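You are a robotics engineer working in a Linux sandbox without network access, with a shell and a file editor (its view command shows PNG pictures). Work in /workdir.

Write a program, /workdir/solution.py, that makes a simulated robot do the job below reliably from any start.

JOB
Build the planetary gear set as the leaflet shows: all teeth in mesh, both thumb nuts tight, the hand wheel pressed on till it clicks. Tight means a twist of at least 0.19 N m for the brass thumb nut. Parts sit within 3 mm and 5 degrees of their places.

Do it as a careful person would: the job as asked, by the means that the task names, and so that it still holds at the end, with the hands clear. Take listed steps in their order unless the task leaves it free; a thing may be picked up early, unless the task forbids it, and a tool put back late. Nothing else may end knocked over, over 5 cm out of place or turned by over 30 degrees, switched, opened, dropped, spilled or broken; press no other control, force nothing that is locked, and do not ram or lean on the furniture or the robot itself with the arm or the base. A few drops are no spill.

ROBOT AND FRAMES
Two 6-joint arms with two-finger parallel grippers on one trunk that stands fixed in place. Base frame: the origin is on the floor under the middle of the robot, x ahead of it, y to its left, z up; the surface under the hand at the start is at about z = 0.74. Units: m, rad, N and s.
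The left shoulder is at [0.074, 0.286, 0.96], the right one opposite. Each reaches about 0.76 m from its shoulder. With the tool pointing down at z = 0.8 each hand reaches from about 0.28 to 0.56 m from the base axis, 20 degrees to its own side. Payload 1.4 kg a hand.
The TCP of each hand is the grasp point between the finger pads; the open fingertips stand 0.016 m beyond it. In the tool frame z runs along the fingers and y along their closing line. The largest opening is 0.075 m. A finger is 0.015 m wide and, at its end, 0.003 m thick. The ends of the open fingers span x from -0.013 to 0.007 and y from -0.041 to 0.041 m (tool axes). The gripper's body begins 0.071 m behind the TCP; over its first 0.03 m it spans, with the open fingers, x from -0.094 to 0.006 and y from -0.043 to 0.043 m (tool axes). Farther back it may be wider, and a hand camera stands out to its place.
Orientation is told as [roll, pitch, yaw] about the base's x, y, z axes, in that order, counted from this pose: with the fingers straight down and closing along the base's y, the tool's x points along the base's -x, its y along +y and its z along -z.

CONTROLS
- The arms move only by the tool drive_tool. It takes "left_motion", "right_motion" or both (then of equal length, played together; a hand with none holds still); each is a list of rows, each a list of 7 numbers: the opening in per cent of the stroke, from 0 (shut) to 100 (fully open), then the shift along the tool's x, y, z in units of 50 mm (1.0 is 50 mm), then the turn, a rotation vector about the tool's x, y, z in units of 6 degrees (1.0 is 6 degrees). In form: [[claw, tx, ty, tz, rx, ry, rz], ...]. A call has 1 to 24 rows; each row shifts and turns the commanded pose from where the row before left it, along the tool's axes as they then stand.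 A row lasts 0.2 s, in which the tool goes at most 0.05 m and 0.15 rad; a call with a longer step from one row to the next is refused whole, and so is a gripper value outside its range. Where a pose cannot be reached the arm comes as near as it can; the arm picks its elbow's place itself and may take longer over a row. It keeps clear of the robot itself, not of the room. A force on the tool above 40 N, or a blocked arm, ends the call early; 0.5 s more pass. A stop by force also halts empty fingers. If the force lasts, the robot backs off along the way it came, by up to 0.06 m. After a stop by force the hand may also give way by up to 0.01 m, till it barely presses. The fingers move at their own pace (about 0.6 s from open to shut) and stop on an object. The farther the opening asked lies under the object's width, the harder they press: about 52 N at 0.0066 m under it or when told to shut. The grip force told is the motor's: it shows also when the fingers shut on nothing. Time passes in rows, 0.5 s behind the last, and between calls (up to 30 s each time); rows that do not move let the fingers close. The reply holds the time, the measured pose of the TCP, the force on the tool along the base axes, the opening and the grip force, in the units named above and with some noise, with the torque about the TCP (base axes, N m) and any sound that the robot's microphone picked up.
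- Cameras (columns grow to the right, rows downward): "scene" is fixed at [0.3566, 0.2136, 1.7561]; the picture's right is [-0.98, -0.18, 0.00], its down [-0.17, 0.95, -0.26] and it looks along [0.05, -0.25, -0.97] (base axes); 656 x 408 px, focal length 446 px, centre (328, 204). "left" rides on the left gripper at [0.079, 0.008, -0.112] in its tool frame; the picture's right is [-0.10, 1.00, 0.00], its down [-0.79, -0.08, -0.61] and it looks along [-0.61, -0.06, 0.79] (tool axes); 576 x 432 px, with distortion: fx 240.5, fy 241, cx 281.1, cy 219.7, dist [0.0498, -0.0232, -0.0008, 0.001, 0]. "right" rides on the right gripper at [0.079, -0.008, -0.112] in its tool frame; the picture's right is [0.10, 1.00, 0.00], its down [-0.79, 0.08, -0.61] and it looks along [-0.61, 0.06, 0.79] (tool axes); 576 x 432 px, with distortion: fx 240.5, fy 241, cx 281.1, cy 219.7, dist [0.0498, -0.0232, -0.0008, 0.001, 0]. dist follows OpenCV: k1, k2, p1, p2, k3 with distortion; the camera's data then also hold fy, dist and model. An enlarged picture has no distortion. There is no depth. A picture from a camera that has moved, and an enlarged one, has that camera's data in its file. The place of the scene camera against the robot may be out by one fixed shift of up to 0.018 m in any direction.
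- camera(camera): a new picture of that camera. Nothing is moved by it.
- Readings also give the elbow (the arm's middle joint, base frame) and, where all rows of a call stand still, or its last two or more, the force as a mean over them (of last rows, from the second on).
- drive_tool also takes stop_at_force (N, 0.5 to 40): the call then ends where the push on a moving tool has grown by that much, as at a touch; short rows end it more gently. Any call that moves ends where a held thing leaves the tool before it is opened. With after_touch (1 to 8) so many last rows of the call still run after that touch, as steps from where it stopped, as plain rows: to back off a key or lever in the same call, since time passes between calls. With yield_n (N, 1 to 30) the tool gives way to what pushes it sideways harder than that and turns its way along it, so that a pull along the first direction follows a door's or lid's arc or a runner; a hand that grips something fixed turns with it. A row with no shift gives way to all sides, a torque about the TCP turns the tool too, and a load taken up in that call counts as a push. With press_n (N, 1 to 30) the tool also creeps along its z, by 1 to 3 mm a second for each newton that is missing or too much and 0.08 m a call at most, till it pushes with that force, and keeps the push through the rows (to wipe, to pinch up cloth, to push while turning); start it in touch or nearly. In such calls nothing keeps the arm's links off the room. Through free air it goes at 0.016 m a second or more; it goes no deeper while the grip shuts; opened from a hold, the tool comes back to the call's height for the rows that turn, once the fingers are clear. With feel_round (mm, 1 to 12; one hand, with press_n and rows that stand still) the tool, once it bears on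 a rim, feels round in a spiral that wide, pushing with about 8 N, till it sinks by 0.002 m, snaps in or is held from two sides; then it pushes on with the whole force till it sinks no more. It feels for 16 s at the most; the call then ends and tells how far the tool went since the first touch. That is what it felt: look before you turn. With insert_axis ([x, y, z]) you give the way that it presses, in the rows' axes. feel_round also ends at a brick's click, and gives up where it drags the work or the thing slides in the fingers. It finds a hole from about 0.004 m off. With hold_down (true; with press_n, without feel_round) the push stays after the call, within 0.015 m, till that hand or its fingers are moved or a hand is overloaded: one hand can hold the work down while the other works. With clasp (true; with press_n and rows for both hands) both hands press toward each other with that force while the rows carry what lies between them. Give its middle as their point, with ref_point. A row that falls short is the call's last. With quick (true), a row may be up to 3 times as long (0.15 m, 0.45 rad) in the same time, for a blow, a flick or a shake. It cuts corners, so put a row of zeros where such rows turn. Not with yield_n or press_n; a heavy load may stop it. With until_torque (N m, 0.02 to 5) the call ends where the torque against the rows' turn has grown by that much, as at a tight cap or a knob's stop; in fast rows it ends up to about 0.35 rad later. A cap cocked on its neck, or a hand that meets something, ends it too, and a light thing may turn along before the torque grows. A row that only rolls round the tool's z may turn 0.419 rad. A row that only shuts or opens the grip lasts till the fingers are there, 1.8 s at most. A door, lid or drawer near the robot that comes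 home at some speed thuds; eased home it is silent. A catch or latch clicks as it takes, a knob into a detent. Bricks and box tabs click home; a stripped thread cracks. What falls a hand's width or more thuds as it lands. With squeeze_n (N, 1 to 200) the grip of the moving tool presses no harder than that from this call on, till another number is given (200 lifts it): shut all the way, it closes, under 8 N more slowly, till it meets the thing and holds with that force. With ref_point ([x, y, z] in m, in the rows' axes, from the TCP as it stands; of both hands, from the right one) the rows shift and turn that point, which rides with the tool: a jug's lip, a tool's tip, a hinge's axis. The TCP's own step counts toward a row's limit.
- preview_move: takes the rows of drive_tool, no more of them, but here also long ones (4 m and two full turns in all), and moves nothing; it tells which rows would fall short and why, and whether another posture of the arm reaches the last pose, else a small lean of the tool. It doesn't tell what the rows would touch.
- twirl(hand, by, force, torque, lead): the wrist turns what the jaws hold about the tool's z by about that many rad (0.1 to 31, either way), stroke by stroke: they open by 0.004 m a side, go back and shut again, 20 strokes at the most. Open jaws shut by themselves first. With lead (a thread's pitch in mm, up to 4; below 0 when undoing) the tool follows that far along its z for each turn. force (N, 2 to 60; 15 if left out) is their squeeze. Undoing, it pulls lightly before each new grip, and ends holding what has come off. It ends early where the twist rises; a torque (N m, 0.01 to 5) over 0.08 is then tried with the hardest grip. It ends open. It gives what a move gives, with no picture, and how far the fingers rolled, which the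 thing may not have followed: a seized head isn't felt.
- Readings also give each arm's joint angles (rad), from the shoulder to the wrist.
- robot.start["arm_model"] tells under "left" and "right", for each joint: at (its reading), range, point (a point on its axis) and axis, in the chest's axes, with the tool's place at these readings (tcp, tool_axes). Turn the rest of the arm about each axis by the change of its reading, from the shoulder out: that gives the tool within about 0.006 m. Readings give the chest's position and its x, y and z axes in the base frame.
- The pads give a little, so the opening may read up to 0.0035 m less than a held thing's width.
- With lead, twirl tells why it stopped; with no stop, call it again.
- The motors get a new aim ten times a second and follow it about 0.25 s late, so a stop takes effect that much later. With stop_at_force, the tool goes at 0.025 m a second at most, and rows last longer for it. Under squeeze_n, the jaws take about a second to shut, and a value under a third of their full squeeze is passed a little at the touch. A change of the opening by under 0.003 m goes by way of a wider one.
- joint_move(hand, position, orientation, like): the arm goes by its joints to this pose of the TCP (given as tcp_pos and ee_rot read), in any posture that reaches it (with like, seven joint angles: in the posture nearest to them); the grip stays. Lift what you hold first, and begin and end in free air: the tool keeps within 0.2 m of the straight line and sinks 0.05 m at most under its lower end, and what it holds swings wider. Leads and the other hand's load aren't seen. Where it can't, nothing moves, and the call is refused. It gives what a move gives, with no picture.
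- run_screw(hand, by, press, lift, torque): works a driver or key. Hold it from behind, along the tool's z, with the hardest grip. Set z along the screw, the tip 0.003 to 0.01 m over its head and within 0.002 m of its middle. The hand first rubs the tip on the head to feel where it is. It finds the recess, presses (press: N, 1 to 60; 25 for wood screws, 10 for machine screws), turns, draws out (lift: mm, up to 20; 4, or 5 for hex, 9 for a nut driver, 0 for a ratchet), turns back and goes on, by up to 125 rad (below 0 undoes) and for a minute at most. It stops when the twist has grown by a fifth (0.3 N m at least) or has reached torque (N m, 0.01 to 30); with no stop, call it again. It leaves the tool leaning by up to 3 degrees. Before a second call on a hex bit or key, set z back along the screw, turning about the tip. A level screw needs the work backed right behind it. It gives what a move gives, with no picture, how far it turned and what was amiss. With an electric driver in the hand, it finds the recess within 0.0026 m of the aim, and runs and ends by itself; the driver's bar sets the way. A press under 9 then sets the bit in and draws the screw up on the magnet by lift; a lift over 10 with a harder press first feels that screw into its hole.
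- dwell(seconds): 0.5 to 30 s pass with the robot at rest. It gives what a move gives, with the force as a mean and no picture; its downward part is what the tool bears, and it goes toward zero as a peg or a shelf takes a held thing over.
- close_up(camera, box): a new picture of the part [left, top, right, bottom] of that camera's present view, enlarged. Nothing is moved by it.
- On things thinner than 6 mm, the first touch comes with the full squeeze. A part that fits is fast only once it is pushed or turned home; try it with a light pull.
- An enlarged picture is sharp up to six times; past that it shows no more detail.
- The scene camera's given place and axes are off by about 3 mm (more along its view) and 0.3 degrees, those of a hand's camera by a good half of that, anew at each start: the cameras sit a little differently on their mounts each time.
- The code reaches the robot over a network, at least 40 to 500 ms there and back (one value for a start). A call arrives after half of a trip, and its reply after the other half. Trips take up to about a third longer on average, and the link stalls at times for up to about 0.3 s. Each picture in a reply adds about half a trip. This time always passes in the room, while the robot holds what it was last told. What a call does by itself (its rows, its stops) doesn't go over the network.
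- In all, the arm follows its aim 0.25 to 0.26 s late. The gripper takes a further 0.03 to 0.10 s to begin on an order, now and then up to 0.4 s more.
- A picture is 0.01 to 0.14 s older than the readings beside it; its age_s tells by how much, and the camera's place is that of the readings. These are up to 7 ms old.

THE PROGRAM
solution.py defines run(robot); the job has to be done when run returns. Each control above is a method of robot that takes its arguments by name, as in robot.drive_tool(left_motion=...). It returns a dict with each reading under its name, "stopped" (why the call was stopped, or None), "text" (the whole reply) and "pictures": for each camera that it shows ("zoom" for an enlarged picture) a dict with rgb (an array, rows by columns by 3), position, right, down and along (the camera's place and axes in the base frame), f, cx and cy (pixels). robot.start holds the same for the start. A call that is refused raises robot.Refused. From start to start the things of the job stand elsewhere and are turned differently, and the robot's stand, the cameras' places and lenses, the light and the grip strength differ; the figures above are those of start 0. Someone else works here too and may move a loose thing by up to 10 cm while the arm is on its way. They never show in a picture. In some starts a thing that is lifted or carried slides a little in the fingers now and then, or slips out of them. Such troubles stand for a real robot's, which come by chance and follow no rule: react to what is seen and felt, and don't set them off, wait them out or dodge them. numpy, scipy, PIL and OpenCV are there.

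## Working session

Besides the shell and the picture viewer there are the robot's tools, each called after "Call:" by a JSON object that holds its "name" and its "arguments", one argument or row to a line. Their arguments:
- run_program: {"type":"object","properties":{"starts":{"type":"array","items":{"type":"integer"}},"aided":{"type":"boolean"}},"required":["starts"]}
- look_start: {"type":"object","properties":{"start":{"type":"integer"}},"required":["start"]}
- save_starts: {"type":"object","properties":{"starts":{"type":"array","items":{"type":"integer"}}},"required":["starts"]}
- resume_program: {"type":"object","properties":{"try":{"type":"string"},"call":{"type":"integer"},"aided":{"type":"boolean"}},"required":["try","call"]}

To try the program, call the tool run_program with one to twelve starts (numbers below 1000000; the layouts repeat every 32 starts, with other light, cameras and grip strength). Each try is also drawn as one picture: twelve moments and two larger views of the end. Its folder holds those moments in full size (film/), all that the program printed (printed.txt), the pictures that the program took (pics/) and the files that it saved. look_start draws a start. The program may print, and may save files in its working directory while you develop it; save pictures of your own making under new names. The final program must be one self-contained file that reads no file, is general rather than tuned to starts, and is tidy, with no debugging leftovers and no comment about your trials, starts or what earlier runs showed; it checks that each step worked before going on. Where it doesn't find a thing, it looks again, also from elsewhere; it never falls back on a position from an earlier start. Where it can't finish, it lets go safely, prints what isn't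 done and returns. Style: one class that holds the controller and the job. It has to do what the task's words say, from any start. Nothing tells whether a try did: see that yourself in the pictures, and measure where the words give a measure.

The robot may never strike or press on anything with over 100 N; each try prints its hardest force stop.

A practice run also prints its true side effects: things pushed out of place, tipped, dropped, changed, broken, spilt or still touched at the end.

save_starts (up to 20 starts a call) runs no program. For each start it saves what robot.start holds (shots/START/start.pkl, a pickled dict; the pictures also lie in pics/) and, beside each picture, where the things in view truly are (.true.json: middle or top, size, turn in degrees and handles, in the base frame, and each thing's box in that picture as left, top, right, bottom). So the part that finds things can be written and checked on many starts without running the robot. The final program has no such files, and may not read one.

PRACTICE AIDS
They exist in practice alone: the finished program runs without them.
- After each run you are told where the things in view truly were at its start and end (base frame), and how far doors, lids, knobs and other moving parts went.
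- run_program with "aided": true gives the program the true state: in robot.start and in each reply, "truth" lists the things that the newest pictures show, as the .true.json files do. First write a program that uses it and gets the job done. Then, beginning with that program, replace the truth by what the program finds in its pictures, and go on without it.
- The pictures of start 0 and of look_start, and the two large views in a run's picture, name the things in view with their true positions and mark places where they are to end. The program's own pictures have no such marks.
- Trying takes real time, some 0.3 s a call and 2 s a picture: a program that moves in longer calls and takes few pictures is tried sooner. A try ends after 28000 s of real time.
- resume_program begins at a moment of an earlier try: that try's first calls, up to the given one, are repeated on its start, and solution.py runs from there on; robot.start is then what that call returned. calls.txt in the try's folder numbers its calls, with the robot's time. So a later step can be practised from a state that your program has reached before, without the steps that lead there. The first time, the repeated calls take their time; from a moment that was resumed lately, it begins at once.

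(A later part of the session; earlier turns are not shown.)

View /workdir/start0/pics/000_scene.png

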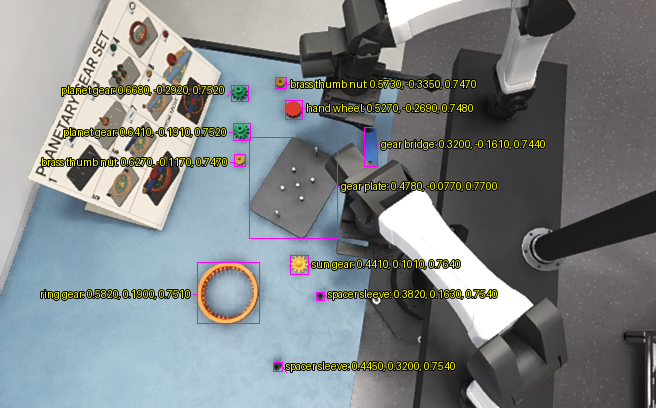

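```bash
cd /workdir; grep -h -A9 "TRIAL" runs/023_start1/log.txt | grep -v "^   \[" | cut -c1-170 | sed -n 60,170p
```

```text
      +3.5   err(rad,tan,z) [-2.2  0.4 14.8] turn 0.3 lead [-0.7  0.5 -1.5] F [-0.4 -0.   0.4] t 349.8
      +1.5   err(rad,tan,z) [-2.1 -1.7 12.6] turn 0.6 lead [-1.1  1.7 -2.5] F [-0.1  0.1  0.9] t 350.9
      -3     err(rad,tan,z) [-0.8 -0.9  8.4] turn 0.8 lead [-2.7  2.2 -3.7] F [0.7 0.5 0.8] t 352.2
      R4     err(rad,tan,z) [-1.4 -0.6  0.8] turn 0.6 lead [-1.   0.4  1.7] F [ 0.4  0.  -0.4] t 357.2
   RESULT sun gear tilt 0 spiral off 2.5 first False ok True dt 5
   TRIAL sun gear left tilt 0 elbow 1.20 feel off 2.5 dir 239
      hover  err(rad,tan,z) [ 0.9  0.7 24.8] turn 0.7 lead [-0.9 -0.1 -3.8] F [ 1.  -0.2  0.8] t 361.2
      +6     err(rad,tan,z) [-1.5 -1.5 18.2] turn 0.5 lead [-0.7 -0.7 -3.1] F [-0.7 -0.7  0.4] t 364.2
      +3.5   err(rad,tan,z) [-1.4 -2.3 13. ] turn 0.3 lead [-0.6 -0.6 -2.5] F [-0.6  0.4  0. ] t 365.5
      +1.5   err(rad,tan,z) [-1.  -2.  11.5] turn 0.3 lead [-0.9 -0.7 -2.5] F [-0.  -0.1  0.5] t 366.5
      -3     err(rad,tan,z) [-0.5 -1.9  8.9] turn 0.6 lead [-1.7 -1.  -4.3] F [-1.1  1.   1. ] t 367.8
      push   err(rad,tan,z) [-0.7 -1.4  3.9] turn 0.6 lead [-1.4 -1.4 -3.2] F [ 0.6 -0.4  0.5] t 368.9
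   RESULT sun gear tilt 0 feel off 2.5 first True ok True dt 0
--
   TRIAL planet gear right tilt 0 elbow 1.04 spiral off 0 dir 319
      hover  err(rad,tan,z) [ 0.6  0.5 35.3] turn 0.3 lead [-1.2 -0.4 -3.5] F [0.5 0.2 0.8] t 423.7
      +6     err(rad,tan,z) [-0.6  1.  28.4] turn 0.1 lead [-0.5 -1.3 -2.4] F [0.  0.  0.6] t 426.4
      +3.5   err(rad,tan,z) [-0.2 -0.8 23.9] turn 0.2 lead [-0.3 -0.6 -1.9] F [ 2.3  0.  -0.4] t 427.7
      +1.5   err(rad,tan,z) [-0.7 -0.7 22.7] turn 0.2 lead [ 0.4  0.2 -2. ] F [ 1.  -0.6 -0.2] t 428.7
      -3     err(rad,tan,z) [ 0.3  0.8 19.8] turn 0.4 lead [ 0.1 -0.7 -3.8] F [-0.6  0.1  0.7] t 430.0
      push   err(rad,tan,z) [-0.6  0.5 14.5] turn 0.2 lead [-0.4 -0.5 -3.1] F [-1.9  0.6  0.5] t 431.3
   RESULT planet gear tilt 0 spiral off 0 first True ok True dt 0
   TRIAL planet gear right tilt 0 elbow 1.04 feel off 0 dir 220
      hover  err(rad,tan,z) [ 0.3 -0.7 34. ] turn 0.3 lead [ 0.1  0.7 -1.9] F [-2.9 -0.4  0.1] t 435.5
      +6     err(rad,tan,z) [ 0.3  0.8 28.7] turn 0.2 lead [-0.2 -0.  -2.7] F [0.2 0.2 0.1] t 438.2
      +3.5   err(rad,tan,z) [ 0.1  0.  24.5] turn 0.3 lead [-0.3 -0.1 -2.7] F [ 0.1 -0.1  1.1] t 439.6
      +1.5   err(rad,tan,z) [-0.7  0.6 22.4] turn 0.2 lead [ 0.4 -0.7 -2.6] F [-0.2 -0.4  0.4] t 440.7
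      -3     err(rad,tan,z) [ 0.3  0.3 18.3] turn 0.2 lead [ 0.1 -0.9 -2.9] F [ 0.1  0.5 -0.4] t 442.0
   RESULT planet gear tilt 0 feel off 0 first True ok True dt 0
   TRIAL planet gear right tilt 0 elbow 1.04 spiral off 0 dir 142
      hover  err(rad,tan,z) [-0.8  0.1 33.6] turn 0.2 lead [ 0.7 -0.2 -1.6] F [0.9 0.3 0.2] t 446.0
      +6     err(rad,tan,z) [ 0.1 -0.  28.3] turn 0.2 lead [ 0.6 -0.2 -2.3] F [ 0.3 -0.1  0.7] t 448.9
      +3.5   err(rad,tan,z) [ 0.4  0.3 24.5] turn 0.2 lead [ 0.2 -0.5 -2.3] F [-0.1 -0.1 -0.8] t 450.0
      +1.5   err(rad,tan,z) [-0.5 -0.  22.5] turn 0.2 lead [ 0.6 -0.5 -2.2] F [ 0.5 -0.3  0.2] t 451.1
      -3     err(rad,tan,z) [-0.3 -0.1 18.4] turn 0.2 lead [ 1.  -0.4 -2.6] F [-1.1 -0.4 -0.1] t 452.5
   RESULT planet gear tilt 0 spiral off 0 first True ok True dt 0
   TRIAL planet gear right tilt 0 elbow 1.04 spiral off 1.2 dir 67
      hover  err(rad,tan,z) [-0.3  0.  33.6] turn 0.2 lead [ 0.5  0.  -1.8] F [-0.3 -0.3  0.7] t 456.5
      +6     err(rad,tan,z) [ 1.  -0.5 28.2] turn 0.2 lead [-0.   1.6 -2.2] F [1.  1.3 0.5] t 459.0
      +3.5   err(rad,tan,z) [ 0.5  1.7 24.5] turn 0.3 lead [-0.   1.  -2.2] F [ 0.8  0.3 -0.6] t 460.4
      +1.5   err(rad,tan,z) [ 0.6  1.2 23.1] turn 0.3 lead [-0.1  0.9 -2.8] F [-0.7  0.1  0.3] t 461.5
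      -3     err(rad,tan,z) [ 0.6  1.8 19.9] turn 0.3 lead [-0.3  0.3 -4.7] F [-1.  -1.2  1.4] t 462.8
      push   err(rad,tan,z) [-0.7  0.7 12.1] turn 0.1 lead [-0.4  1.1 -1.6] F [-1.8 -0.7 -0.2] t 464.2
   RESULT planet gear tilt 0 spiral off 1.2 first True ok True dt 0
   TRIAL planet gear right tilt 0 elbow 1.04 feel off 1.2 dir 233
      hover  err(rad,tan,z) [-1.2  0.1 32.7] turn 0.3 lead [ 1.2 -0.1 -0.8] F [ 0.6 -0.3  0.1] t 468.1
      +6     err(rad,tan,z) [ 0.7 -0.3 29.2] turn 0.4 lead [-0.3 -0.7 -3.2] F [ 0.   0.  -0.5] t 471.2
      +3.5   err(rad,tan,z) [-0.6 -0.7 23.4] turn 0.3 lead [-0.5 -1.  -2.1] F [-0.5  0.9  0.5] t 472.5
      +1.5   err(rad,tan,z) [-0.8 -1.  23.1] turn 0.3 lead [-0.4 -0.9 -2.7] F [-0.2 -0.8  0.6] t 473.4
      -3     err(rad,tan,z) [-0.1 -0.5 18.5] turn 0.4 lead [-1.  -1.3 -3.2] F [0.3 0.5 0.2] t 474.8
      TEXT ["right joints allow a turn about the tool's z of: [2.094, -2.094]", 'the right tool went since the first touch: [-0.0001, -0.0001, 0.0]']
      felt   err(rad,tan,z) [-0.3  0.2 -0.6] turn 1.3 lead [0. 0. 0.] F [3.4 1.2 5.2] t 493.3
   RESULT planet gear tilt 0 feel off 1.2 first False ok True dt 18
--
   TRIAL planet gear right tilt 0 elbow 1.04 spiral off 2 dir 58
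      hover  err(rad,tan,z) [ 0.1 -0.7 35.1] turn 0.4 lead [ 0.   0.3 -2.1] F [-0.7  0.4  1.1] t 500.2
      +6     err(rad,tan,z) [ 1.9  0.8 28.7] turn 0.3 lead [-0.8  1.2 -2.8] F [ 0.4 -0.5  0.8] t 503.4
      +3.5   err(rad,tan,z) [ 1.5  2.5 24.3] turn 0.2 lead [-1.3  0.4 -2.5] F [ 0.3 -0.1  1.3] t 504.8
      +1.5   err(rad,tan,z) [ 0.6  2.1 21.6] turn 0.3 lead [-0.8  0.  -1.6] F [-0.9 -0.7  0.6] t 505.7
      -3     err(rad,tan,z) [ 0.6  1.8 21.1] turn 0.3 lead [-0.3 -0.1 -4.7] F [-1.  -0.3  1.4] t 506.8
      push   err(rad,tan,z) [-0.5  0.5 16.1] turn 0.5 lead [-0.8  1.1 -4.3] F [-0.3 -1.2  0.4] t 508.1
   RESULT planet gear tilt 0 spiral off 2 first True ok True dt 0
   TRIAL planet gear right tilt 0 elbow 1.06 feel off 2 dir 112
      hover  err(rad,tan,z) [ 0.1  0.7 32.8] turn 0.1 lead [ 0.3  0.1 -1.2] F [-1.6 -0.   1.4] t 512.1
      +6     err(rad,tan,z) [ 0.6  0.8 28.5] turn 0.2 lead [-1.   1.1 -2.5] F [ 0.3 -0.   0.7] t 515.0
      +3.5   err(rad,tan,z) [-1.3  0.7 24.4] turn 0.1 lead [-0.5  2.3 -2.4] F [ 1.7  0.1 -0.1] t 516.3
      +1.5   err(rad,tan,z) [-1.5  2.  22.8] turn 0.1 lead [ 0.3  2.1 -2.6] F [-1.1 -0.   0.1] t 517.4
      -3     err(rad,tan,z) [ 0.3  2.  19.9] turn 0.3 lead [-0.7  2.  -4.6] F [-1.3 -0.4  0.2] t 518.7
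      push   err(rad,tan,z) [-0.2  1.6 12.6] turn 0.4 lead [-1.8  2.3 -1.8] F [-1.3 -0.6  0.1] t 520.1
   RESULT planet gear tilt 0 feel off 2 first True ok True dt 0
   TRIAL planet gear right tilt 0 elbow 1.03 spiral off 2.5 dir 357
      hover  err(rad,tan,z) [ 0.   0.7 33.7] turn 0.4 lead [-0.6 -0.6 -1.7] F [ 1.8 -0.1 -0.8] t 524.3
      +6     err(rad,tan,z) [ 0.7 -0.1 28.2] turn 0.3 lead [ 1.2 -0.5 -2.2] F [-1.8  0.1 -0.1] t 527.4
      +3.5   err(rad,tan,z) [ 2.9 -0.5 24.2] turn 0.2 lead [ 0.8 -0.2 -1.9] F [ 0.1 -0.1  0.1] t 528.7
      +1.5   err(rad,tan,z) [ 3.8 -0.4 23. ] turn 0.4 lead [-0.5  0.  -2.5] F [-0.3 -0.5  0.6] t 529.7
      -3     err(rad,tan,z) [ 3.2 -0.8 21.4] turn 0.4 lead [-1.3  0.8 -5.9] F [2.  0.7 2.9] t 531.0
      push   err(rad,tan,z) [ 3.1 -0.6 21. ] turn 0.4 lead [ -2.6   0.4 -10.2] F [-1.5  0.9  3.7] t 532.3
      R4     err(rad,tan,z) [ 3.4 -1.  21.5] turn 0.3 lead [-1.8  0.8 -7. ] F [2.3 0.7 2. ] t 537.3
      R6.5   err(rad,tan,z) [ 3.2 -1.1 21.3] turn 0.1 lead [-1.6  0.9 -6.8] F [ 1.4 -0.1  2.9] t 542.2
   RESULT planet gear tilt 0 spiral off 2.5 first False ok False dt 10
--
   TRIAL planet gear right tilt 0 elbow 1.06 feel off 2.5 dir 94
      hover  err(rad,tan,z) [ 0.7 -1.9 32.7] turn 0.3 lead [-0.4  1.1 -1.1] F [-0.   0.2  0.7] t 546.4
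      +6     err(rad,tan,z) [-0.1  1.9 27.8] turn 0.3 lead [-0.4  1.7 -1.8] F [0.7 0.3 0.1] t 549.2
      +3.5   err(rad,tan,z) [ 0.6  2.  26. ] turn 0.4 lead [-1.2  2.2 -3.4] F [ 1.1 -0.   0.1] t 550.4
      +1.5   err(rad,tan,z) [-0.7  3.5 21.9] turn 0.3 lead [-0.7  1.2 -2.8] F [-2.6 -0.1  0.7] t 551.5
      -3     err(rad,tan,z) [-0.7  2.8 21. ] turn 0.4 lead [-0.2  0.9 -5.8] F [-0.4  0.   2.8] t 552.8
      push   err(rad,tan,z) [-0.8  2.7 20.9] turn 0.4 lead [ -1.5   0.9 -10.3] F [-0.4  0.3  3.6] t 554.1
      TEXT ["right joints allow a turn about the tool's z of: [2.094, -2.094]", 'the right tool went since the first touch: [0.001, -0.0003, 0.0]']
      felt   err(rad,tan,z) [-0.8  1.5 20.8] turn 0.8 lead [0. 0. 0.] F [-0.6 -0.7  5.9] t 571.1
   RESULT planet gear tilt 0 feel off 2.5 first False ok False dt 17
--
   TRIAL planet gear right tilt 30 elbow 1.62 spiral off 0 dir 18
      hover  err(rad,tan,z) [ 0.4 -0.9 35.7] turn 0.1 lead [ 0.4  0.6 -3.7] F [ 0.5  0.6 -0.5] t 629.9
      +6     err(rad,tan,z) [ 0.6  0.3 29.5] turn 0.1 lead [-0.1  0.3 -3.5] F [-1.  -0.6  0.4] t 633.0
      +3.5   err(rad,tan,z) [-0.6  0.3 24.4] turn 0.1 lead [ 0.4 -0.  -3.4] F [-0.4 -0.4 -0.2] t 634.3
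      +1.5   err(rad,tan,z) [ 0.   0.3 23.3] turn 0.1 lead [ 0.4 -0.3 -4.2] F [0.  0.  0.1] t 635.5
      -3     err(rad,tan,z) [ 0.4 -0.  20.3] turn 0.2 lead [ 0.  -0.3 -6.6] F [-0.8 -0.8  1.6] t 636.8
      push   err(rad,tan,z) [-1.2 -0.3 14. ] turn 0.4 lead [-8.8 -0.1 -8.3] F [ 1.7 -0.2  0.1] t 638.9
   RESULT planet gear tilt 30 spiral off 0 first True ok True dt 0
   TRIAL planet gear right tilt 30 elbow 1.63 feel off 0 dir 39
      hover  err(rad,tan,z) [-0.6  0.4 35.3] turn 0.4 lead [ 0.7  0.2 -3.6] F [-0.2 -0.2 -0.1] t 643.5
      +6     err(rad,tan,z) [ 0.5  0.1 28.7] turn 0.3 lead [ 0.3  0.1 -2.7] F [ 0.5 -0.4  0.3] t 646.5
      +3.5   err(rad,tan,z) [ 0.   0.  25.4] turn 0.2 lead [ 0.3  0.1 -3.7] F [-1.3 -0.6 -0.5] t 647.8
      +1.5   err(rad,tan,z) [-0.2 -0.1 22.4] turn 0.2 lead [ 0.5  0.2 -3.6] F [-1.2 -0.8  0.7] t 649.0
      -3     err(rad,tan,z) [-0.3  0.2 19.7] turn 0.2 lead [ 0.8 -0.  -5.2] F [-0.9 -0.6  1.1] t 650.3
      push   err(rad,tan,z) [-1.5 -0.8 14.5] turn 0.2 lead [-8.5  0.8 -8.2] F [ 1.4 -0.4  1. ] t 652.4
   RESULT planet gear tilt 30 feel off 0 first True ok True dt 0
   TRIAL planet gear right tilt 30 elbow 1.63 spiral off 0 dir 214
      hover  err(rad,tan,z) [-0.7 -0.4 35.3] turn 0.4 lead [ 1.3  0.8 -3.5] F [-0.4  0.4  0.4] t 657.0
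      +6     err(rad,tan,z) [ 0.2  0.3 28.8] turn 0.3 lead [ 1.1  0.5 -2.8] F [-0.6  0.5 -0.9] t 660.1
```

```bash
cd /workdir; grep -h "lower\|TROUBLE" runs/020_start{0,4,9}/log.txt | cut -c1-150
```

```text
[81-83] lower left 2.6 err [0.2 0.  2.6] 0.3 lead [-0.2 -0.6 -8.6] F [-0.4, -1.3, 4.2] cpu 0.0
[143-147] lower left 11.4 err [ 3.1 -1.3 11.4] 0.6 lead [-1.5  1.1 -8.3] F [0.9, -0.6, 3.4] cpu 0.0
[164-167] lower left 1.2 err [-0.9 -0.2  1.2] 0.4 lead [-1.2 -1.8 -6.2] F [-0.3, 1.0, 2.0] cpu 0.0
[196-200] lower left -0.1 err [ 0.9  0.1 -0.1] 0.4 lead [-0.3 -1.9 -6.5] F [0.7, 1.0, 1.7] cpu 0.0
[230-235] lower left -0.3 err [-0.   0.1 -0.3] 0.2 lead [-0.7 -0.6 -6.1] F [0.5, 0.7, 2.6] cpu 0.0
[259-261] lower left 1.6 err [2.5 2.1 1.6] 1.2 lead [-4.1 -1.5 -7.9] F [-0.6, -0.6, 1.1] cpu 0.0
[286-291] lower left -0.3 err [ 1.1  0.4 -0.3] 0.3 lead [ 0.2 -2.  -5.3] F [-0.7, -0.9, 3.2] cpu 0.0
[315-317] lower left 1.5 err [3.5 1.9 1.5] 1.1 lead [-4.7 -2.9 -7.1] F [-0.5, -0.3, 2.6] cpu 0.0
[343-347] lower left -0.1 err [ 0.1  1.6 -0.1] 0.4 lead [ 0.4 -1.4 -6.4] F [-1.8, -1.8, 2.7] cpu 0.0
[376-379] lower left -0.3 err [ 0.5  0.  -0.3] 0.2 lead [-0.6 -1.5 -5.6] F [0.1, -0.2, 2.1] cpu 0.0
[413-421] lower left -2.3 err [ 1.2 -0.8 -2.3] 0.2 lead [-3.  -2.2 -2. ] F [0.4, -0.9, 0.2] cpu 0.0
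[449-458] lower left 0.2 err [ 0.1 -1.4  0.2] 0.6 lead [-4.5 -1.5 -4.7] F [-2.1, 2.3, 0.6] cpu 0.0
[500-504] lower left -0.0 err [ 0.7  0.6 -0. ] 0.2 lead [ 0.  -0.7 -3.6] F [0.6, 0.6, 2.4] cpu 0.0
TROUBLE: the thumb nut is not where it was
[542-544] lower left 0.2 err [0.4 0.4 0.2] 0.3 lead [-1.9 -0.3 -4.6] F [0.6, -0.3, 2.6] cpu 0.0
[922-924] lower left -0.1 err [ 0.2  2.4 -0.1] 0.4 lead [ 3.1 -0.7 -4.6] F [-0.6, -0.8, 1.6] cpu 0.0
[964-968] lower left 7.5 err [ 0.2 -2.   7.5] 0.6 lead [-4.5 -1.2 -7.6] F [1.9, -2.4, 3.7] cpu 0.0
[980-984] lower left 7.0 err [-0.  -2.1  7. ] 0.7 lead [-4.7 -2.4 -7.3] F [2.0, -2.7, 3.0] cpu 0.0
[998-1000] lower left 0.2 err [-0.7  0.3  0.2] 0.6 lead [-4.7 -4.7 -4.1] F [0.5, 1.5, -1.2] cpu 0.0
[82-84] lower left 2.1 err [0.4 0.4 2.1] 0.2 lead [ 0.9 -0.9 -5.5] F [-1.2, -0.6, 4.9] cpu 0.0
[106-108] lower left 2.7 err [-0.2 -0.4  2.7] 0.5 lead [-1.3  0.7 -6.1] F [-0.9, 0.8, 3.5] cpu 0.0
[190-193] lower left -0.5 err [ 0.   0.2 -0.5] 0.3 lead [-1.  -0.1 -4.5] F [0.4, -0.5, 1.3] cpu 0.0
[232-236] lower left 0.1 err [1.1 0.4 0.1] 0.6 lead [-1.6 -0.1 -4.8] F [0.2, 0.2, 3.4] cpu 0.0
[271-277] lower left -0.4 err [-0.4 -0.3 -0.4] 0.2 lead [ 0.8  1.2 -1.9] F [-0.2, 0.1, 1.3] cpu 0.0
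TROUBLE: the planet gear is not where it was
[314-318] lower left 0.2 err [-0.1 -0.6  0.2] 0.3 lead [ 1.4  1.  -4.3] F [0.2, 1.0, 2.0] cpu 0.0
[347-351] lower left 22.3 err [ 5.5  4.7 22.3] 2.0 lead [-4.8 -5.  -9.6] F [0.2, -0.4, 3.4] cpu 0.0
[369-373] lower left 22.1 err [ 5.4  4.  22.1] 1.7 lead [-4.  -4.  -8.3] F [0.8, 0.5, 1.4] cpu 0.0
[387-391] lower left 19.7 err [ 0.1 -0.6 19.7] 0.5 lead [ 0.7  1.3 -6.4] F [-2.0, -2.0, 2.7] cpu 0.0
TROUBLE: the planet gear does not go on
[402-404] lower left 2.0 err [3.4 3.  2. ] 1.1 lead [-2.3 -2.3 -5.7] F [-0.9, -0.9, 4.5] cpu 0.0
[432-437] lower left -1.2 err [-0.7 -1.  -1.2] 0.3 lead [ 0.3  1.2 -4.3] F [-3.4, 3.1, 1.7] cpu 0.0
[472-475] lower left -0.9 err [ 1.4 -0.3 -0.9] 0.3 lead [-0.1 -1.6 -3. ] F [-0.9, 0.6, 0.8] cpu 0.0
TROUBLE: the spacer sleeve cannot be made out in the fingers
[502-504] lower left 0.4 err [-0.1  1.3  0.4] 0.6 lead [-2.5  0.2 -7.2] F [-0.6, 0.4, 3.9] cpu 0.0
[541-552] lower left -3.0 err [ 2.   0.3 -3. ] 0.3 lead [-2.8 -0.1 -2. ] F [0.1, -0.7, 0.5] cpu 0.1
TROUBLE: the spacer sleeve cannot be made out in the fingers
[580-582] lower left -0.1 err [ 0.  -0.7 -0.1] 0.3 lead [-1.1  2.1 -6.7] F [-1.0, 0.2, 4.7] cpu 0.0
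[607-614] lower left -2.7 err [-0.3 -0.8 -2.7] 0.5 lead [-0.9  1.1 -5.3] F [0.0, 0.9, 0.5] cpu 0.0
[652-658] lower left 2.1 err [ 0.3 -0.5  2.1] 0.2 lead [ 2.7  2.  -2.5] F [-0.4, 0.7, 0.3] cpu 0.1
[679-685] lower left 4.1 err [-0.2 -0.9  4.1] 0.4 lead [1.7 3.1 0.2] F [-0.3, 0.5, -0.3] cpu 0.1
[693-700] lower left 1.3 err [ 0.4 -1.3  1.3] 0.6 lead [ 0.4  3.9 -3.6] F [1.6, 0.5, 1.5] cpu 0.1
[730-732] lower left -0.2 err [-0.1 -0.3 -0.2] 0.2 lead [ 3.3 -0.1  0.4] F [0.0, 0.4, 0.9] cpu 0.0
[1128-1131] lower left -0.6 err [ 0.5 -0.3 -0.6] 0.4 lead [ 2.   0.6 -5. ] F [-1.7, -1.3, 3.0] cpu 0.0
[82-84] lower left 2.2 err [ 0.  -0.8  2.2] 0.4 lead [-1.3 -0.2 -7.1] F [0.4, 0.6, 3.0] cpu 0.0
TROUBLE: the sun gear is not where it was
[117-119] lower left 2.5 err [-0.4 -0.2  2.5] 0.4 lead [ -1.2   0.7 -10.4] F [-0.5, -0.1, 6.8] cpu 0.0
[139-141] lower left 2.4 err [1.1 1.1 2.4] 0.5 lead [-1.   3.  -6.9] F [1.4, 0.1, 2.0] cpu 0.0
[163-165] lower left 1.8 err [-0.7 -1.6  1.8] 0.6 lead [ -1.4   0.7 -10. ] F [-1.8, 0.1, 5.4] cpu 0.0
[185-187] lower left 3.3 err [ 4.5 -0.5  3.3] 1.1 lead [-3.7  1.4 -9.7] F [-1.7, -0.2, 2.6] cpu 0.0
[263-266] lower left 1.0 err [-0.3  0.9  1. ] 0.5 lead [-2.   1.6 -2.4] F [-0.8, -1.9, -0.9] cpu 0.0
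[292-297] lower left -0.2 err [-0.4 -0.4 -0.2] 0.4 lead [ 0.3  1.6 -5.7] F [-0.5, -0.3, 2.9] cpu 0.0
[337-344] lower left -0.1 err [ 0.9 -0.1 -0.1] 0.2 lead [ 0.9  1.8 -2.6] F [1.2, 1.1, 2.5] cpu 0.0
[378-383] lower left -0.6 err [ 1.2 -0.7 -0.6] 0.5 lead [-1.1  2.9 -4.7] F [0.0, -0.2, 3.1] cpu 0.0
[412-417] lower left -0.4 err [-0.1 -0.9 -0.4] 0.4 lead [-0.5 -0.1 -6.8] F [-0.8, 0.7, 2.9] cpu 0.0
TROUBLE: the plate is not where it was
[463-465] lower left 3.0 err [-0.7 -2.5  3. ] 0.3 lead [-1.5 -0.1 -7. ] F [0.6, 1.5, 1.6] cpu 0.0
[499-503] lower left 11.8 err [ 2.5  0.6 11.8] 0.6 lead [ 0.2  1.3 -8.5] F [-1.6, -0.5, 4.9] cpu 0.0
[523-526] lower left 0.1 err [ 0.9 -0.7  0.1] 0.3 lead [ 0.7  2.1 -3.2] F [0.1, 0.7, 1.8] cpu 0.0
[557-564] lower left 24.1 err [ 0.2 -0.3 24.1] 0.7 lead [-0.8 -0.8 -1.6] F [0.5, 0.1, 0.2] cpu 0.1
[582-590] lower left -1.1 err [ 0.2 -0.3 -1.1] 0.4 lead [-0.9 -1.6 -4.2] F [-2.0, 1.8, 4.9] cpu 0.0
[633-641] lower left 13.7 err [ 0.5  0.4 13.7] 0.7 lead [ 0.5 -1.7  1.7] F [-0.8, 0.1, -0.8] cpu 0.1
[650-661] lower left -0.8 err [ 0.7  0.1 -0.8] 0.3 lead [ 0.2 -0.5  1.6] F [-0.2, -0.8, 1.3] cpu 0.1
[702-706] lower left 0.1 err [ 1.2 -1.   0.1] 0.7 lead [ 0.1  2.6 -4.6] F [1.4, -0.2, 2.4] cpu 0.0
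[748-750] lower left 0.8 err [-0.  -0.4  0.8] 0.2 lead [ 1.2  3.5 -5.4] F [-0.6, -0.4, 2.0] cpu 0.0
[1172-1174] lower left -0.2 err [ 1.2 -0.1 -0.2] 0.3 lead [ 1.2  0.3 -0.9] F [-1.3, 1.1, -1.0] cpu 0.0
```

```bash
cd /workdir; for s in 0 1 4 7 11; do echo == $s; grep -h "RESULT" runs/023_start$s/log.txt | awk '{print $2,$5,$6,$8,$10,$12}' | tr '\n' ';'; echo; done; grep -h -A9 "TRIAL planet.*tilt 30" runs/023_start4/log.txt | grep -v "^   \[" | cut -c1-150 | head -70
```

```text
== 0
sun 0 spiral 0 True True;sun 0 feel 0 True True;sun 0 spiral 0 False True;sun 0 spiral 1.2 False True;sun 0 feel 1.2 False True;sun 0 spiral 2 False True;sun 0 feel 2 False True;sun 0 spiral 2.5 True True;sun 0 feel 2.5 False True;planet 0 spiral 0 False False;planet 0 feel 0 True True;planet 0 spiral 0 False False;planet 0 spiral 1.2 True True;planet 0 feel 1.2 True True;planet 0 spiral 2 False False;planet 0 feel 2 False False;planet 0 spiral 2.5 True True;planet 0 feel 2.5 False True;planet 30 spiral 0 True True;planet 30 feel 0 True True;planet 30 spiral 0 True True;planet 30 spiral 1.2 False True;planet 30 feel 1.2 False True;planet 30 spiral 2 False True;planet 30 feel 2 True True;planet 30 spiral 2.5 True True;planet 30 feel 2.5 True True;
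== 1
sun 0 spiral 0 True True;sun 0 feel 0 True True;sun 0 spiral 0 True True;sun 0 spiral 1.2 True True;sun 0 feel 1.2 True True;sun 0 spiral 2 False True;sun 0 feel 2 False False;sun 0 spiral 2.5 False True;sun 0 feel 2.5 True True;planet 0 spiral 0 True True;planet 0 feel 0 True True;planet 0 spiral 0 True True;planet 0 spiral 1.2 True True;planet 0 feel 1.2 False True;planet 0 spiral 2 True True;planet 0 feel 2 True True;planet 0 spiral 2.5 False False;planet 0 feel 2.5 False False;planet 30 spiral 0 True True;planet 30 feel 0 True True;planet 30 spiral 0 True True;planet 30 spiral 1.2 True True;planet 30 feel 1.2 True True;planet 30 spiral 2 True True;planet 30 feel 2 True True;planet 30 spiral 2.5 False True;planet 30 feel 2.5 True True;
== 4
sun 0 spiral 0 True True;sun 0 feel 0 False True;sun 0 spiral 0 True True;sun 0 spiral 1.2 True True;sun 0 feel 1.2 True True;sun 0 spiral 2 False True;sun 0 feel 2 True True;sun 0 spiral 2.5 True True;sun 0 feel 2.5 True True;planet 0 spiral 0 False True;planet 0 feel 0 False True;planet 0 spiral 0 True True;planet 0 spiral 1.2 True True;planet 0 feel 1.2 False True;planet 0 spiral 2 True True;planet 0 feel 2 False True;planet 0 spiral 2.5 True True;planet 0 feel 2.5 False True;planet 30 spiral 0 True True;planet 30 feel 0 False True;planet 30 spiral 0 False True;planet 30 spiral 1.2 False False;planet 30 feel 1.2 False False;planet 30 spiral 2 False False;planet 30 feel 2 False True;planet 30 spiral 2.5 False True;planet 30 feel 2.5 True True;planet 30 spiral 0 True True;planet 30 feel 0 True True;planet 30 spiral 0 False True;planet 30 spiral 1.2 False True;planet 30 feel 1.2 False False;planet 30 spiral 2 True True;planet 30 feel 2 True True;planet 30 spiral 2.5 False True;planet 30 feel 2.5 False True;planet 30 spiral 0 True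 True;planet 30 feel 0 True True;planet 30 spiral 0 True True;planet 30 spiral 1.2 False False;planet 30 feel 1.2 True True;planet 30 spiral 2 True True;planet 30 feel 2 False False;planet 30 spiral 2.5 False False;planet 30 feel 2.5 True True;
== 7
sun 0 spiral 0 True True;sun 0 feel 0 True True;sun 0 spiral 0 False True;sun 0 spiral 1.2 True True;sun 0 feel 1.2 True True;sun 0 spiral 2 True True;sun 0 feel 2 False False;sun 0 spiral 2.5 True True;sun 0 feel 2.5 True True;planet 0 spiral 0 True True;planet 0 feel 0 True True;planet 0 spiral 0 True True;planet 0 spiral 1.2 True True;planet 0 feel 1.2 False True;planet 0 spiral 2 True True;planet 0 feel 2 True True;planet 0 spiral 2.5 True True;planet 0 feel 2.5 False True;planet 30 spiral 0 True True;planet 30 feel 0 True True;planet 30 spiral 0 True True;planet 30 spiral 1.2 True True;planet 30 feel 1.2 True True;planet 30 spiral 2 False False;planet 30 feel 2 False False;planet 30 spiral 2.5 True True;planet 30 feel 2.5 True True;
== 11
sun 30 spiral 0 True True;sun 30 feel 0 False True;sun 30 spiral 0 True True;sun 30 spiral 1.2 False True;sun 30 feel 1.2 False True;sun 30 spiral 2 False True;sun 30 feel 2 False True;sun 30 spiral 2.5 False True;sun 30 feel 2.5 False True;planet 0 spiral 0 True True;planet 0 feel 0 True True;planet 0 spiral 0 True True;planet 0 spiral 1.2 True True;planet 0 feel 1.2 False True;planet 0 spiral 2 True True;planet 0 feel 2 True True;planet 0 spiral 2.5 False True;planet 0 feel 2.5 False True;planet 30 spiral 0 True True;planet 30 feel 0 True True;planet 30 spiral 0 True True;planet 30 spiral 1.2 False False;planet 30 feel 1.2 True True;planet 30 spiral 2 False False;planet 30 feel 2 True True;planet 30 spiral 2.5 False True;planet 30 feel 2.5 True True;
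   TRIAL planet gear right tilt 30 elbow 1.49 spiral off 0 dir 26
      hover  err(rad,tan,z) [ 1.2  0.1 32.3] turn 0.5 lead [-1.7 -0.4 -0.6] F [-0.3 -0.4  0.2] t 780.8
      +6     err(rad,tan,z) [ 0.6 -0.7 26.4] turn 0.4 lead [-2.3  0.3 -0.4] F [-0.1  0.1 -0.2] t 783.5
      +3.5   err(rad,tan,z) [-0.   0.3 25. ] turn 0.5 lead [-2.2 -0.  -1. ] F [0.1 0.5 0.3] t 784.6
      +1.5   err(rad,tan,z) [ 0.1 -0.3 23. ] turn 0.5 lead [-2.4  0.3 -1.5] F [0.3 0.3 0.1] t 785.7
      -3     err(rad,tan,z) [-0.1  0.4 21.6] turn 0.6 lead [-2.3 -0.1 -5.1] F [-2.  -0.2  3.3] t 787.0
      push   err(rad,tan,z) [-2.3 -1.  12.4] turn 0.5 lead [-10.6   1.2  -4.7] F [-0.2  0.5  0.3] t 789.2
   RESULT planet gear tilt 30 spiral off 0 first True ok True dt 0
   TRIAL planet gear right tilt 30 elbow 1.49 feel off 0 dir 47
      hover  err(rad,tan,z) [ 2.9 -0.7 33.7] turn 0.7 lead [-3.1  0.3 -1.8] F [-0.5 -0.3  0.5] t 793.7
      +6     err(rad,tan,z) [-0.5 -0.4 27.1] turn 0.5 lead [-2.6  0.7 -1.1] F [-0.8 -0.2  0.2] t 796.8
      +3.5   err(rad,tan,z) [-0.4  0.1 24.8] turn 0.5 lead [-2.2  0.6 -1.5] F [-3.   0.5  0. ] t 797.9
      +1.5   err(rad,tan,z) [-1.1 -0.6 21.7] turn 0.6 lead [-1.2  1.2 -0.7] F [-0.9 -0.2 -0.1] t 799.1
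      -3     err(rad,tan,z) [-0.9 -1.2 21.7] turn 0.6 lead [-0.2  2.5 -4.5] F [-0.5 -0.7  3. ] t 800.2
      push   err(rad,tan,z) [-1.8  0.  20.3] turn 0.6 lead [ -9.9   1.2 -11.9] F [-1.6  0.1  3.8] t 802.4
      TEXT ["right joints allow a turn about the tool's z of: [2.094, -1.92]", 'the right tool went since the first touch: [0.0003, 0.0004, 0.0]']
      felt   err(rad,tan,z) [-1.8  0.6  0.6] turn 0.6 lead [0. 0. 0.] F [-1.1 -0.6  4.3] t 820.5
   RESULT planet gear tilt 30 feel off 0 first False ok True dt 18
--
   TRIAL planet gear right tilt 30 elbow 1.50 spiral off 0 dir 222
      hover  err(rad,tan,z) [ 2.1  1.  33.5] turn 0.4 lead [-0.9 -0.5 -0.8] F [0.5 0.5 0.6] t 827.5
      +6     err(rad,tan,z) [-0.6  1.4 26.8] turn 0.2 lead [-0.4 -1.9 -0.8] F [2.9 0.4 0. ] t 830.8
      +3.5   err(rad,tan,z) [-0.3 -0.6 25.4] turn 0.1 lead [-0.1 -1.3 -1.7] F [-0.3 -0.3  1. ] t 832.0
      +1.5   err(rad,tan,z) [-0.2 -0.2 22.8] turn 0.0 lead [ 0.2 -1.1 -2. ] F [-0.7 -1.   1.2] t 833.1
      -3     err(rad,tan,z) [ 2.  -0.7 22.5] turn 0.6 lead [-1.8 -0.4 -6.4] F [-0.9 -0.2  0.8] t 834.4
      push   err(rad,tan,z) [ 2.7 -0.7 22.3] turn 0.6 lead [-13.1  -0.4 -15. ] F [0.7 0.5 2.9] t 836.5
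      R4     err(rad,tan,z) [ 2.1 -1.4 22.3] turn 0.2 lead [-8.4  1.4 -8.6] F [-0.5 -0.3  2.6] t 841.5
      R6.5   err(rad,tan,z) [-2.  -0.5 13.9] turn 0.8 lead [-4.3  0.4 -0.1] F [ 1.3  0.4 -0.8] t 846.4
   RESULT planet gear tilt 30 spiral off 0 first False ok True dt 10
--
   TRIAL planet gear right tilt 30 elbow 1.50 spiral off 1.2 dir 53
      hover  err(rad,tan,z) [ 2.5 -0.7 34.9] turn 0.2 lead [-1.9  0.5 -3.3] F [ 0.2 -0.4  0.9] t 850.6
      +6     err(rad,tan,z) [ 0.7  0.5 29.2] turn 0.2 lead [-1.9  1.  -3.2] F [ 0.1 -0.4 -0.3] t 853.6
      +3.5   err(rad,tan,z) [ 0.1  1.1 24.1] turn 0.3 lead [-1.3  0.8 -2.8] F [-0.2 -0.3  0. ] t 854.9
      +1.5   err(rad,tan,z) [-0.   1.3 22.8] turn 0.3 lead [-0.6  0.5 -3.2] F [-0.2 -0.4  0.5] t 855.8
      -3     err(rad,tan,z) [ 2.9  1.6 22.4] turn 0.8 lead [-2.8 -0.  -7.6] F [-1.1 -0.6  3.5] t 857.1
      push   err(rad,tan,z) [ 3.6  0.5 22. ] turn 0.8 lead [-14.1   0.9 -16.1] F [0.  0.3 3.5] t 859.2
      R4     err(rad,tan,z) [ 4.4  0.7 22.6] turn 0.6 lead [-10.    0.2 -10.3] F [0.8 0.7 3.7] t 864.2
      R6.5   err(rad,tan,z) [ 5.8  0.4 22.5] turn 0.8 lead [-11.4   0.6 -10.2] F [0.3 0.8 1.9] t 869.1
   RESULT planet gear tilt 30 spiral off 1.2 first False ok False dt 10
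--
   TRIAL planet gear right tilt 30 elbow 1.51 feel off 1.2 dir 127
      hover  err(rad,tan,z) [ 1.7  0.8 36.1] turn 0.6 lead [-2.2  1.  -4.2] F [-0.1  0.1 -0.8] t 873.5
      +6     err(rad,tan,z) [-2.   1.2 29.3] turn 0.5 lead [-0.9  0.8 -3.3] F [0.2 0.1 1. ] t 876.5
      +3.5   err(rad,tan,z) [ 0.1  1.4 24.5] turn 0.3 lead [-1.8  0.3 -3.3] F [ 0.5 -0.5  0.3] t 877.8
      +1.5   err(rad,tan,z) [-0.3  2.5 22.5] turn 0.5 lead [-2.2 -1.2 -3.3] F [0.5 0.8 0.8] t 879.0
      -3     err(rad,tan,z) [ 1.7 -0.2 22.4] turn 1.1 lead [-4.7 -0.  -7.7] F [-0.5 -0.   1.3] t 880.3
      push   err(rad,tan,z) [ 1.7  0.3 22.1] turn 0.8 lead [-15.3  -0.6 -16.2] F [-0.4 -0.1  4. ] t 882.4
      TEXT ["right joints allow a turn about the tool's z of: [2.094, -1.92]", 'the right tool went since the first touch: [0.0002, -0.0011, -0.0001]'
      felt   err(rad,tan,z) [ 1.  -1.  22.1] turn 3.8 lead [0. 0. 0.] F [ 0.5 -0.7  5.4] t 899.3
   RESULT planet gear tilt 30 feel off 1.2 first False ok False dt 17
--
   TRIAL planet gear right tilt 30 elbow 1.51 spiral off 2 dir 305
      hover  err(rad,tan,z) [ 2.1 -1.4 34.9] turn 0.2 lead [-1.4  0.2 -2.6] F [ 0.5 -0.5  0.1] t 905.5
      +6     err(rad,tan,z) [ 0.7 -1.3 28.5] turn 0.3 lead [-0.9 -0.2 -2.5] F [-1.  -0.9  1.1] t 908.7
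      +3.5   err(rad,tan,z) [ 0.6 -1.3 25.2] turn 0.3 lead [-0.3 -0.5 -3.1] F [-0.1  0.  -0.1] t 910.0
      +1.5   err(rad,tan,z) [ 1.1 -1.6 22.2] turn 0.3 lead [-0.2 -0.5 -2.8] F [-0.6 -0.5  0.4] t 911.2
      -3     err(rad,tan,z) [ 3.5 -1.7 22.2] turn 0.8 lead [-2.6 -0.4 -7. ] F [-0.4  0.6  1.3] t 912.5
      push   err(rad,tan,z) [ 4.4 -2.1 22. ] turn 0.9 lead [-14.1  -0.  -15.7] F [-0.3  0.2  5.5] t 914.6
      R4     err(rad,tan,z) [ 3.9 -2.  22.4] turn 0.5 lead [-9.1  0.4 -9.8] F [ 0.  -0.6  3.1] t 919.6
      R6.5   err(rad,tan,z) [ 5.3 -2.9 22.1] turn 1.1 lead [-10.5   1.2  -9.5] F [ 0.  -1.2  1.9] t 924.6
   RESULT planet gear tilt 30 spiral off 2 first False ok False dt 10
--
   TRIAL planet gear right tilt 30 elbow 1.51 feel off 2 dir 299
      hover  err(rad,tan,z) [-0.5 -0.2 33.9] turn 0.4 lead [ 0.5  0.5 -2. ] F [-1.6  0.9  1. ] t 929.0
      +6     err(rad,tan,z) [ 1.8 -0.5 27.7] turn 0.3 lead [-0.4 -0.7 -1.7] F [-0.3  0.3  0.4] t 931.7
      +3.5   err(rad,tan,z) [ 0.3 -2.  23.5] turn 0.1 lead [ 0.3 -0.5 -0.7] F [ 1.1 -0.2  0.1] t 932.8
      +1.5   err(rad,tan,z) [ 0.2 -1.3 22.3] turn 0.2 lead [ 1.  -1.  -0.5] F [-2.4 -0.   1.2] t 933.7
      -3     err(rad,tan,z) [ 0.2 -2.  22. ] turn 0.2 lead [ 1.8 -0.7 -4.6] F [-2.5  0.5  3.7] t 935.2
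      push   err(rad,tan,z) [-0.8 -1.8 21.3] turn 0.6 lead [ -7.8  -0.9 -12.8] F [-2.1 -0.5  5.1] t 937.3
```

```bash
cd /workdir; for s in 0 4 9; do echo == $s; grep -h "creep\|stroke\|!!" runs/020_start$s/log.txt | grep -v "out of reach" | cut -c1-130 | awk '/creep/{c++; last=$0; if (c<=2) print; next} {if(c>2) print "     ... "c" creeps; last:", last; c=0; print}' | tail -48 | head -48; done | head -110
```

```text
== 0
    creep 0.69 [0.13, 0.03, 0.02] [-0.9, 0.2, 3.7]
     ... 23 creeps; last:     creep 3.11 [0.01, 0.03, 0.04] [0.4, -0.5, 3.0]
[1114-1138] stroke False z 25.1 est 4.0 M [0.01, 0.03, 0.04] F [0.4, -0.5, 3.0] cpu 0.1
   [1146] !! stopped in row 6 (left hand): the torque grew by the amount asked; the commanded pose is now the measured one | ["lef
    creep 0.52 [-0.02, -0.01, 0.05] [-3.4, 0.6, 3.4]
    creep 0.64 [0.17, -0.02, 0.1] [-1.7, 0.7, 3.6]
     ... 23 creeps; last:     creep 3.11 [-0.06, 0.07, 0.03] [1.1, -0.2, 4.9]
[1145-1169] stroke False z 25.1 est 3.5 M [-0.06, 0.07, 0.03] F [1.1, -0.2, 4.9] cpu 0.1
   [1179] !! stopped in row 4 (left hand): the torque grew by the amount asked; the commanded pose is now the measured one | ["lef
    creep 0.32 [-0.05, -0.17, 0.05] [-2.3, 0.2, 2.2]
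    creep 0.44 [0.07, -0.03, 0.06] [-0.6, 1.1, 3.4]
     ... 25 creeps; last:     creep 3.11 [0.04, -0.02, -0.01] [0.3, -1.0, 4.9]
[1178-1204] stroke False z 22.5 est 3.0 M [0.04, -0.02, -0.01] F [0.3, -1.0, 4.9] cpu 0.1
   [1214] !! stopped in row 6 (left hand): the torque grew by the amount asked; the commanded pose is now the measured one | ["lef
    creep 0.53 [-0.08, -0.25, 0.02] [-2.3, 0.9, 2.3]
    creep 0.65 [-0.14, -0.25, 0.03] [-2.4, 0.7, 2.4]
     ... 23 creeps; last:     creep 3.11 [-0.02, -0.13, -0.03] [-0.8, -0.5, 6.0]
[1213-1237] stroke False z 23.0 est 2.5 M [-0.02, -0.13, -0.03] F [-0.8, -0.5, 6.0] cpu 0.1
   [1245] !! stopped in row 8 (left hand): the torque grew by the amount asked; the commanded pose is now the measured one | ["lef
    creep 0.85 [0.09, -0.07, 0.03] [-1.9, 0.3, 2.2]
    creep 0.97 [0.16, 0.11, 0.05] [-0.2, -0.8, 3.8]
     ... 20 creeps; last:     creep 3.11 [0.18, 0.13, 0.05] [2.4, -3.1, 5.5]
[1244-1265] stroke False z 22.6 est 2.0 M [0.18, 0.13, 0.05] F [2.4, -3.1, 5.5] cpu 0.1
   [1273] !! stopped in row 6 (left hand): the torque grew by the amount asked; the commanded pose is now the measured one | ["lef
    creep 0.58 [-0.11, -0.06, 0.06] [-1.6, 1.4, 1.4]
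    creep 0.7 [0.16, 0.18, 0.02] [0.1, -0.4, 3.1]
     ... 23 creeps; last:     creep 3.11 [0.17, 0.36, 0.03] [2.9, -2.6, 4.1]
[1272-1296] stroke False z 21.8 est 1.6 M [0.17, 0.36, 0.03] F [2.9, -2.6, 4.1] cpu 0.2
   [1306] !! stopped in row 3 (left hand): the torque grew by the amount asked; the commanded pose is now the measured one | ["lef
    creep 0.12 [-0.03, 0.16, 0.04] [-1.5, 0.1, 1.3]
    creep 0.24 [-0.03, -0.11, 0.05] [-0.5, 0.4, 3.1]
     ... 26 creeps; last:     creep 3.11 [-0.06, 0.15, 0.05] [-1.4, 0.9, 2.4]
[1305-1332] stroke False z 20.7 est 1.1 M [-0.06, 0.15, 0.05] F [-1.4, 0.9, 2.4] cpu 0.2
   [1342] !! stopped in row 10 (left hand): the torque grew by the amount asked; the commanded pose is now the measured one | ["le
    creep 1.04 [0.15, -0.09, 0.06] [-1.9, 0.5, 3.0]
    creep 1.16 [-0.28, -0.15, 0.07] [-3.2, 2.1, 3.6]
     ... 19 creeps; last:     creep 3.11 [-0.06, 0.06, 0.07] [-1.0, 0.9, 3.6]
[1341-1361] stroke False z 20.3 est 0.6 M [-0.06, 0.06, 0.07] F [-1.0, 0.9, 3.6] cpu 0.1
   [1371] !! stopped in row 5 (left hand): the torque grew by the amount asked; the commanded pose is now the measured one | ["lef
    creep 0.34 [-0.1, -0.26, 0.04] [-2.8, 0.0, 2.6]
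    creep 0.46 [0.23, 0.14, 0.05] [0.1, -0.4, 3.9]
     ... 25 creeps; last:     creep 3.11 [-0.13, -0.17, -0.01] [-2.1, 2.6, 3.6]
[1370-1396] stroke False z 20.4 est 0.1 M [-0.13, -0.17, -0.01] F [-2.1, 2.6, 3.6] cpu 0.2
   [1406] !! stopped in row 5 (left hand): the torque grew by the amount asked; the commanded pose is now the measured one | ["lef
    creep 0.41 [0.07, 0.16, 0.07] [-0.9, 0.8, 2.6]
    creep 0.53 [-0.04, -0.25, 0.02] [-3.2, 1.0, 3.7]
     ... 19 creeps; last:     creep 1.8 [0.02, 0.04, 0.4] [-1.9, -1.1, 5.8]
[1405-1455] stroke True z 19.3 est 0.0 M [0.11, 0.1, 0.25] F [1.8, -0.9, 6.3] cpu 0.3
== 4
    creep 0.41 [-0.03, -0.04, 0.02] [-1.5, -1.7, 3.1]
     ... 25 creeps; last:     creep 3.11 [0.11, 0.29, 0.05] [1.9, -1.7, 3.5]
[1238-1264] stroke False z 23.9 est 4.0 M [0.11, 0.29, 0.05] F [1.9, -1.7, 3.5] cpu 0.2
   [1274] !! stopped in row 4 (left hand): the torque grew by the amount asked; the commanded pose is now the measured one | ["lef
    creep 0.22 [-0.01, 0.1, 0.06] [-1.0, 1.3, 2.7]
    creep 0.34 [-0.13, -0.19, 0.05] [0.5, 0.7, 3.9]
     ... 26 creeps; last:     creep 3.11 [-0.08, -0.19, 0.01] [-2.3, 1.1, 1.9]
[1273-1300] stroke False z 23.8 est 3.5 M [-0.08, -0.19, 0.01] F [-2.3, 1.1, 1.9] cpu 0.2
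   [1310] !! stopped in row 4 (left hand): the torque grew by the amount asked; the commanded pose is now the measured one | ["lef
    creep 0.26 [-0.12, -0.19, 0.05] [0.6, -0.5, 3.4]
    creep 0.38 [0.13, 0.03, 0.01] [-1.7, 0.3, 3.2]
     ... 25 creeps; last:     creep 3.11 [-0.2, -0.01, 0.06] [-3.0, 1.0, 1.5]
[1309-1335] stroke False z 21.2 est 3.0 M [-0.2, -0.01, 0.06] F [-3.0, 1.0, 1.5] cpu 0.2
   [1343] !! stopped in row 4 (left hand): the torque grew by the amount asked; the commanded pose is now the measured one | ["lef
    creep 0.28 [0.09, 0.28, 0.06] [2.4, -1.3, 2.9]
    creep 0.4 [0.24, 0.28, 0.04] [0.8, -1.1, 4.9]
     ... 25 creeps; last:     creep 3.11 [0.03, 0.31, 0.04] [2.0, -1.0, 4.1]
[1342-1368] stroke False z 20.8 est 2.5 M [0.03, 0.31, 0.04] F [2.0, -1.0, 4.1] cpu 0.2
   [1378] !! stopped in row 8 (left hand): the torque grew by the amount asked; the commanded pose is now the measured one | ["lef
    creep 0.84 [0.03, -0.03, 0.04] [1.9, -0.1, 3.3]
    creep 0.96 [0.08, 0.14, 0.04] [-0.6, -0.5, 3.5]
     ... 20 creeps; last:     creep 3.11 [0.0, 0.05, 0.05] [2.4, -2.7, 3.5]
[1377-1398] stroke False z 23.3 est 2.0 M [0.0, 0.05, 0.05] F [2.4, -2.7, 3.5] cpu 0.1
   [1408] !! stopped in row 3 (left hand): the torque grew by the amount asked; the commanded pose is now the measured one | ["lef
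    creep 0.14 [0.06, 0.19, 0.03] [0.3, -0.9, 0.9]
    creep 0.26 [0.09, 0.24, -0.01] [1.0, -0.8, 0.3]
     ... 26 creeps; last:     creep 3.11 [-0.06, -0.19, 0.01] [-0.8, 0.1, 5.0]
[1407-1434] stroke False z 21.0 est 1.6 M [-0.06, -0.19, 0.01] F [-0.8, 0.1, 5.0] cpu 0.2
   [1444] !! stopped in row 17 (left hand): the torque grew by the amount asked; the commanded pose is now the measured one | ["le
    creep 2.16 [-0.01, -0.18, 0.03] [-1.8, 1.0, 3.9]
    creep 2.28 [0.11, 0.06, 0.05] [1.2, -1.1, 5.1]
     ... 9 creeps; last:     creep 3.11 [-0.09, -0.22, 0.03] [0.0, 0.6, 5.6]
[1443-1453] stroke False z 17.8 est 1.1 M [-0.09, -0.22, 0.03] F [0.0, 0.6, 5.6] cpu 0.1
   [1462] !! stopped in row 3 (left hand): the torque grew by the amount asked; the commanded pose is now the measured one | ["lef
    creep 0.21 [-0.15, -0.3, 0.06] [-2.4, 1.0, 3.3]
    creep 0.33 [0.16, 0.17, 0.02] [-1.0, -1.0, 1.3]
     ... 26 creeps; last:     creep 3.11 [-0.01, 0.22, 0.04] [-1.2, 1.3, 3.2]
[1461-1488] stroke False z 20.3 est 0.6 M [-0.01, 0.22, 0.04] F [-1.2, 1.3, 3.2] cpu 0.2
   [1496] !! stopped in row 3 (left hand): the torque grew by the amount asked; the commanded pose is now the measured one | ["lef
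    creep 0.31 [-0.17, -0.37, 0.04] [-2.5, 1.5, 1.5]
    creep 0.43 [0.09, 0.0, 0.06] [-1.5, 0.2, 1.8]
     ... 25 creeps; last:     creep 3.11 [-0.08, -0.27, 0.03] [-1.7, 0.1, 4.1]
[1495-1521] stroke False z 19.1 est 0.1 M [-0.08, -0.27, 0.03] F [-1.7, 0.1, 4.1] cpu 0.2
   [1531] !! stopped in row 3 (left hand): the torque grew by the amount asked; the commanded pose is now the measured one | ["lef
    creep 0.12 [-0.12, 0.02, 0.03] [0.5, 0.2, 2.6]
    creep 0.24 [-0.02, -0.05, 0.02] [-1.6, -0.1, 1.5]
     ... 14 creeps; last:     creep 1.26 [0.31, 0.21, 0.41] [3.1, -3.0, 7.1]
[1530-1557] stroke True z 17.3 est 0.0 M [0.2, 0.1, 0.26] F [1.3, -1.0, 6.1] cpu 0.1
== 9
    creep 0.71 [-0.09, -0.16, 0.04] [-1.6, 0.1, 2.4]
     ... 22 creeps; last:     creep 3.11 [0.19, 0.19, 0.01] [0.6, -2.1, 5.3]
[1292-1315] stroke False z 24.2 est 4.0 M [0.19, 0.19, 0.01] F [0.6, -2.1, 5.3] cpu 0.1
   [1325] !! stopped in row 5 (left hand): the torque grew by the amount asked; the commanded pose is now the measured one | ["lef
    creep 0.4 [-0.13, -0.17, 0.03] [-1.1, -0.2, 2.8]
    creep 0.52 [-0.2, -0.26, 0.05] [-1.9, 1.6, 3.2]
     ... 24 creeps; last:     creep 3.11 [-0.1, -0.1, 0.06] [-0.9, -0.4, 4.5]
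[1324-1349] stroke False z 23.5 est 3.5 M [-0.1, -0.1, 0.06] F [-0.9, -0.4, 4.5] cpu 0.1
   [1359] !! stopped in row 7 (left hand): the torque grew by the amount asked; the commanded pose is now the measured one | ["lef
    creep 0.62 [-0.44, -0.35, 0.07] [-2.8, 2.4, 0.8]
    creep 0.74 [0.16, 0.12, 0.0] [1.2, -1.3, 3.3]
```

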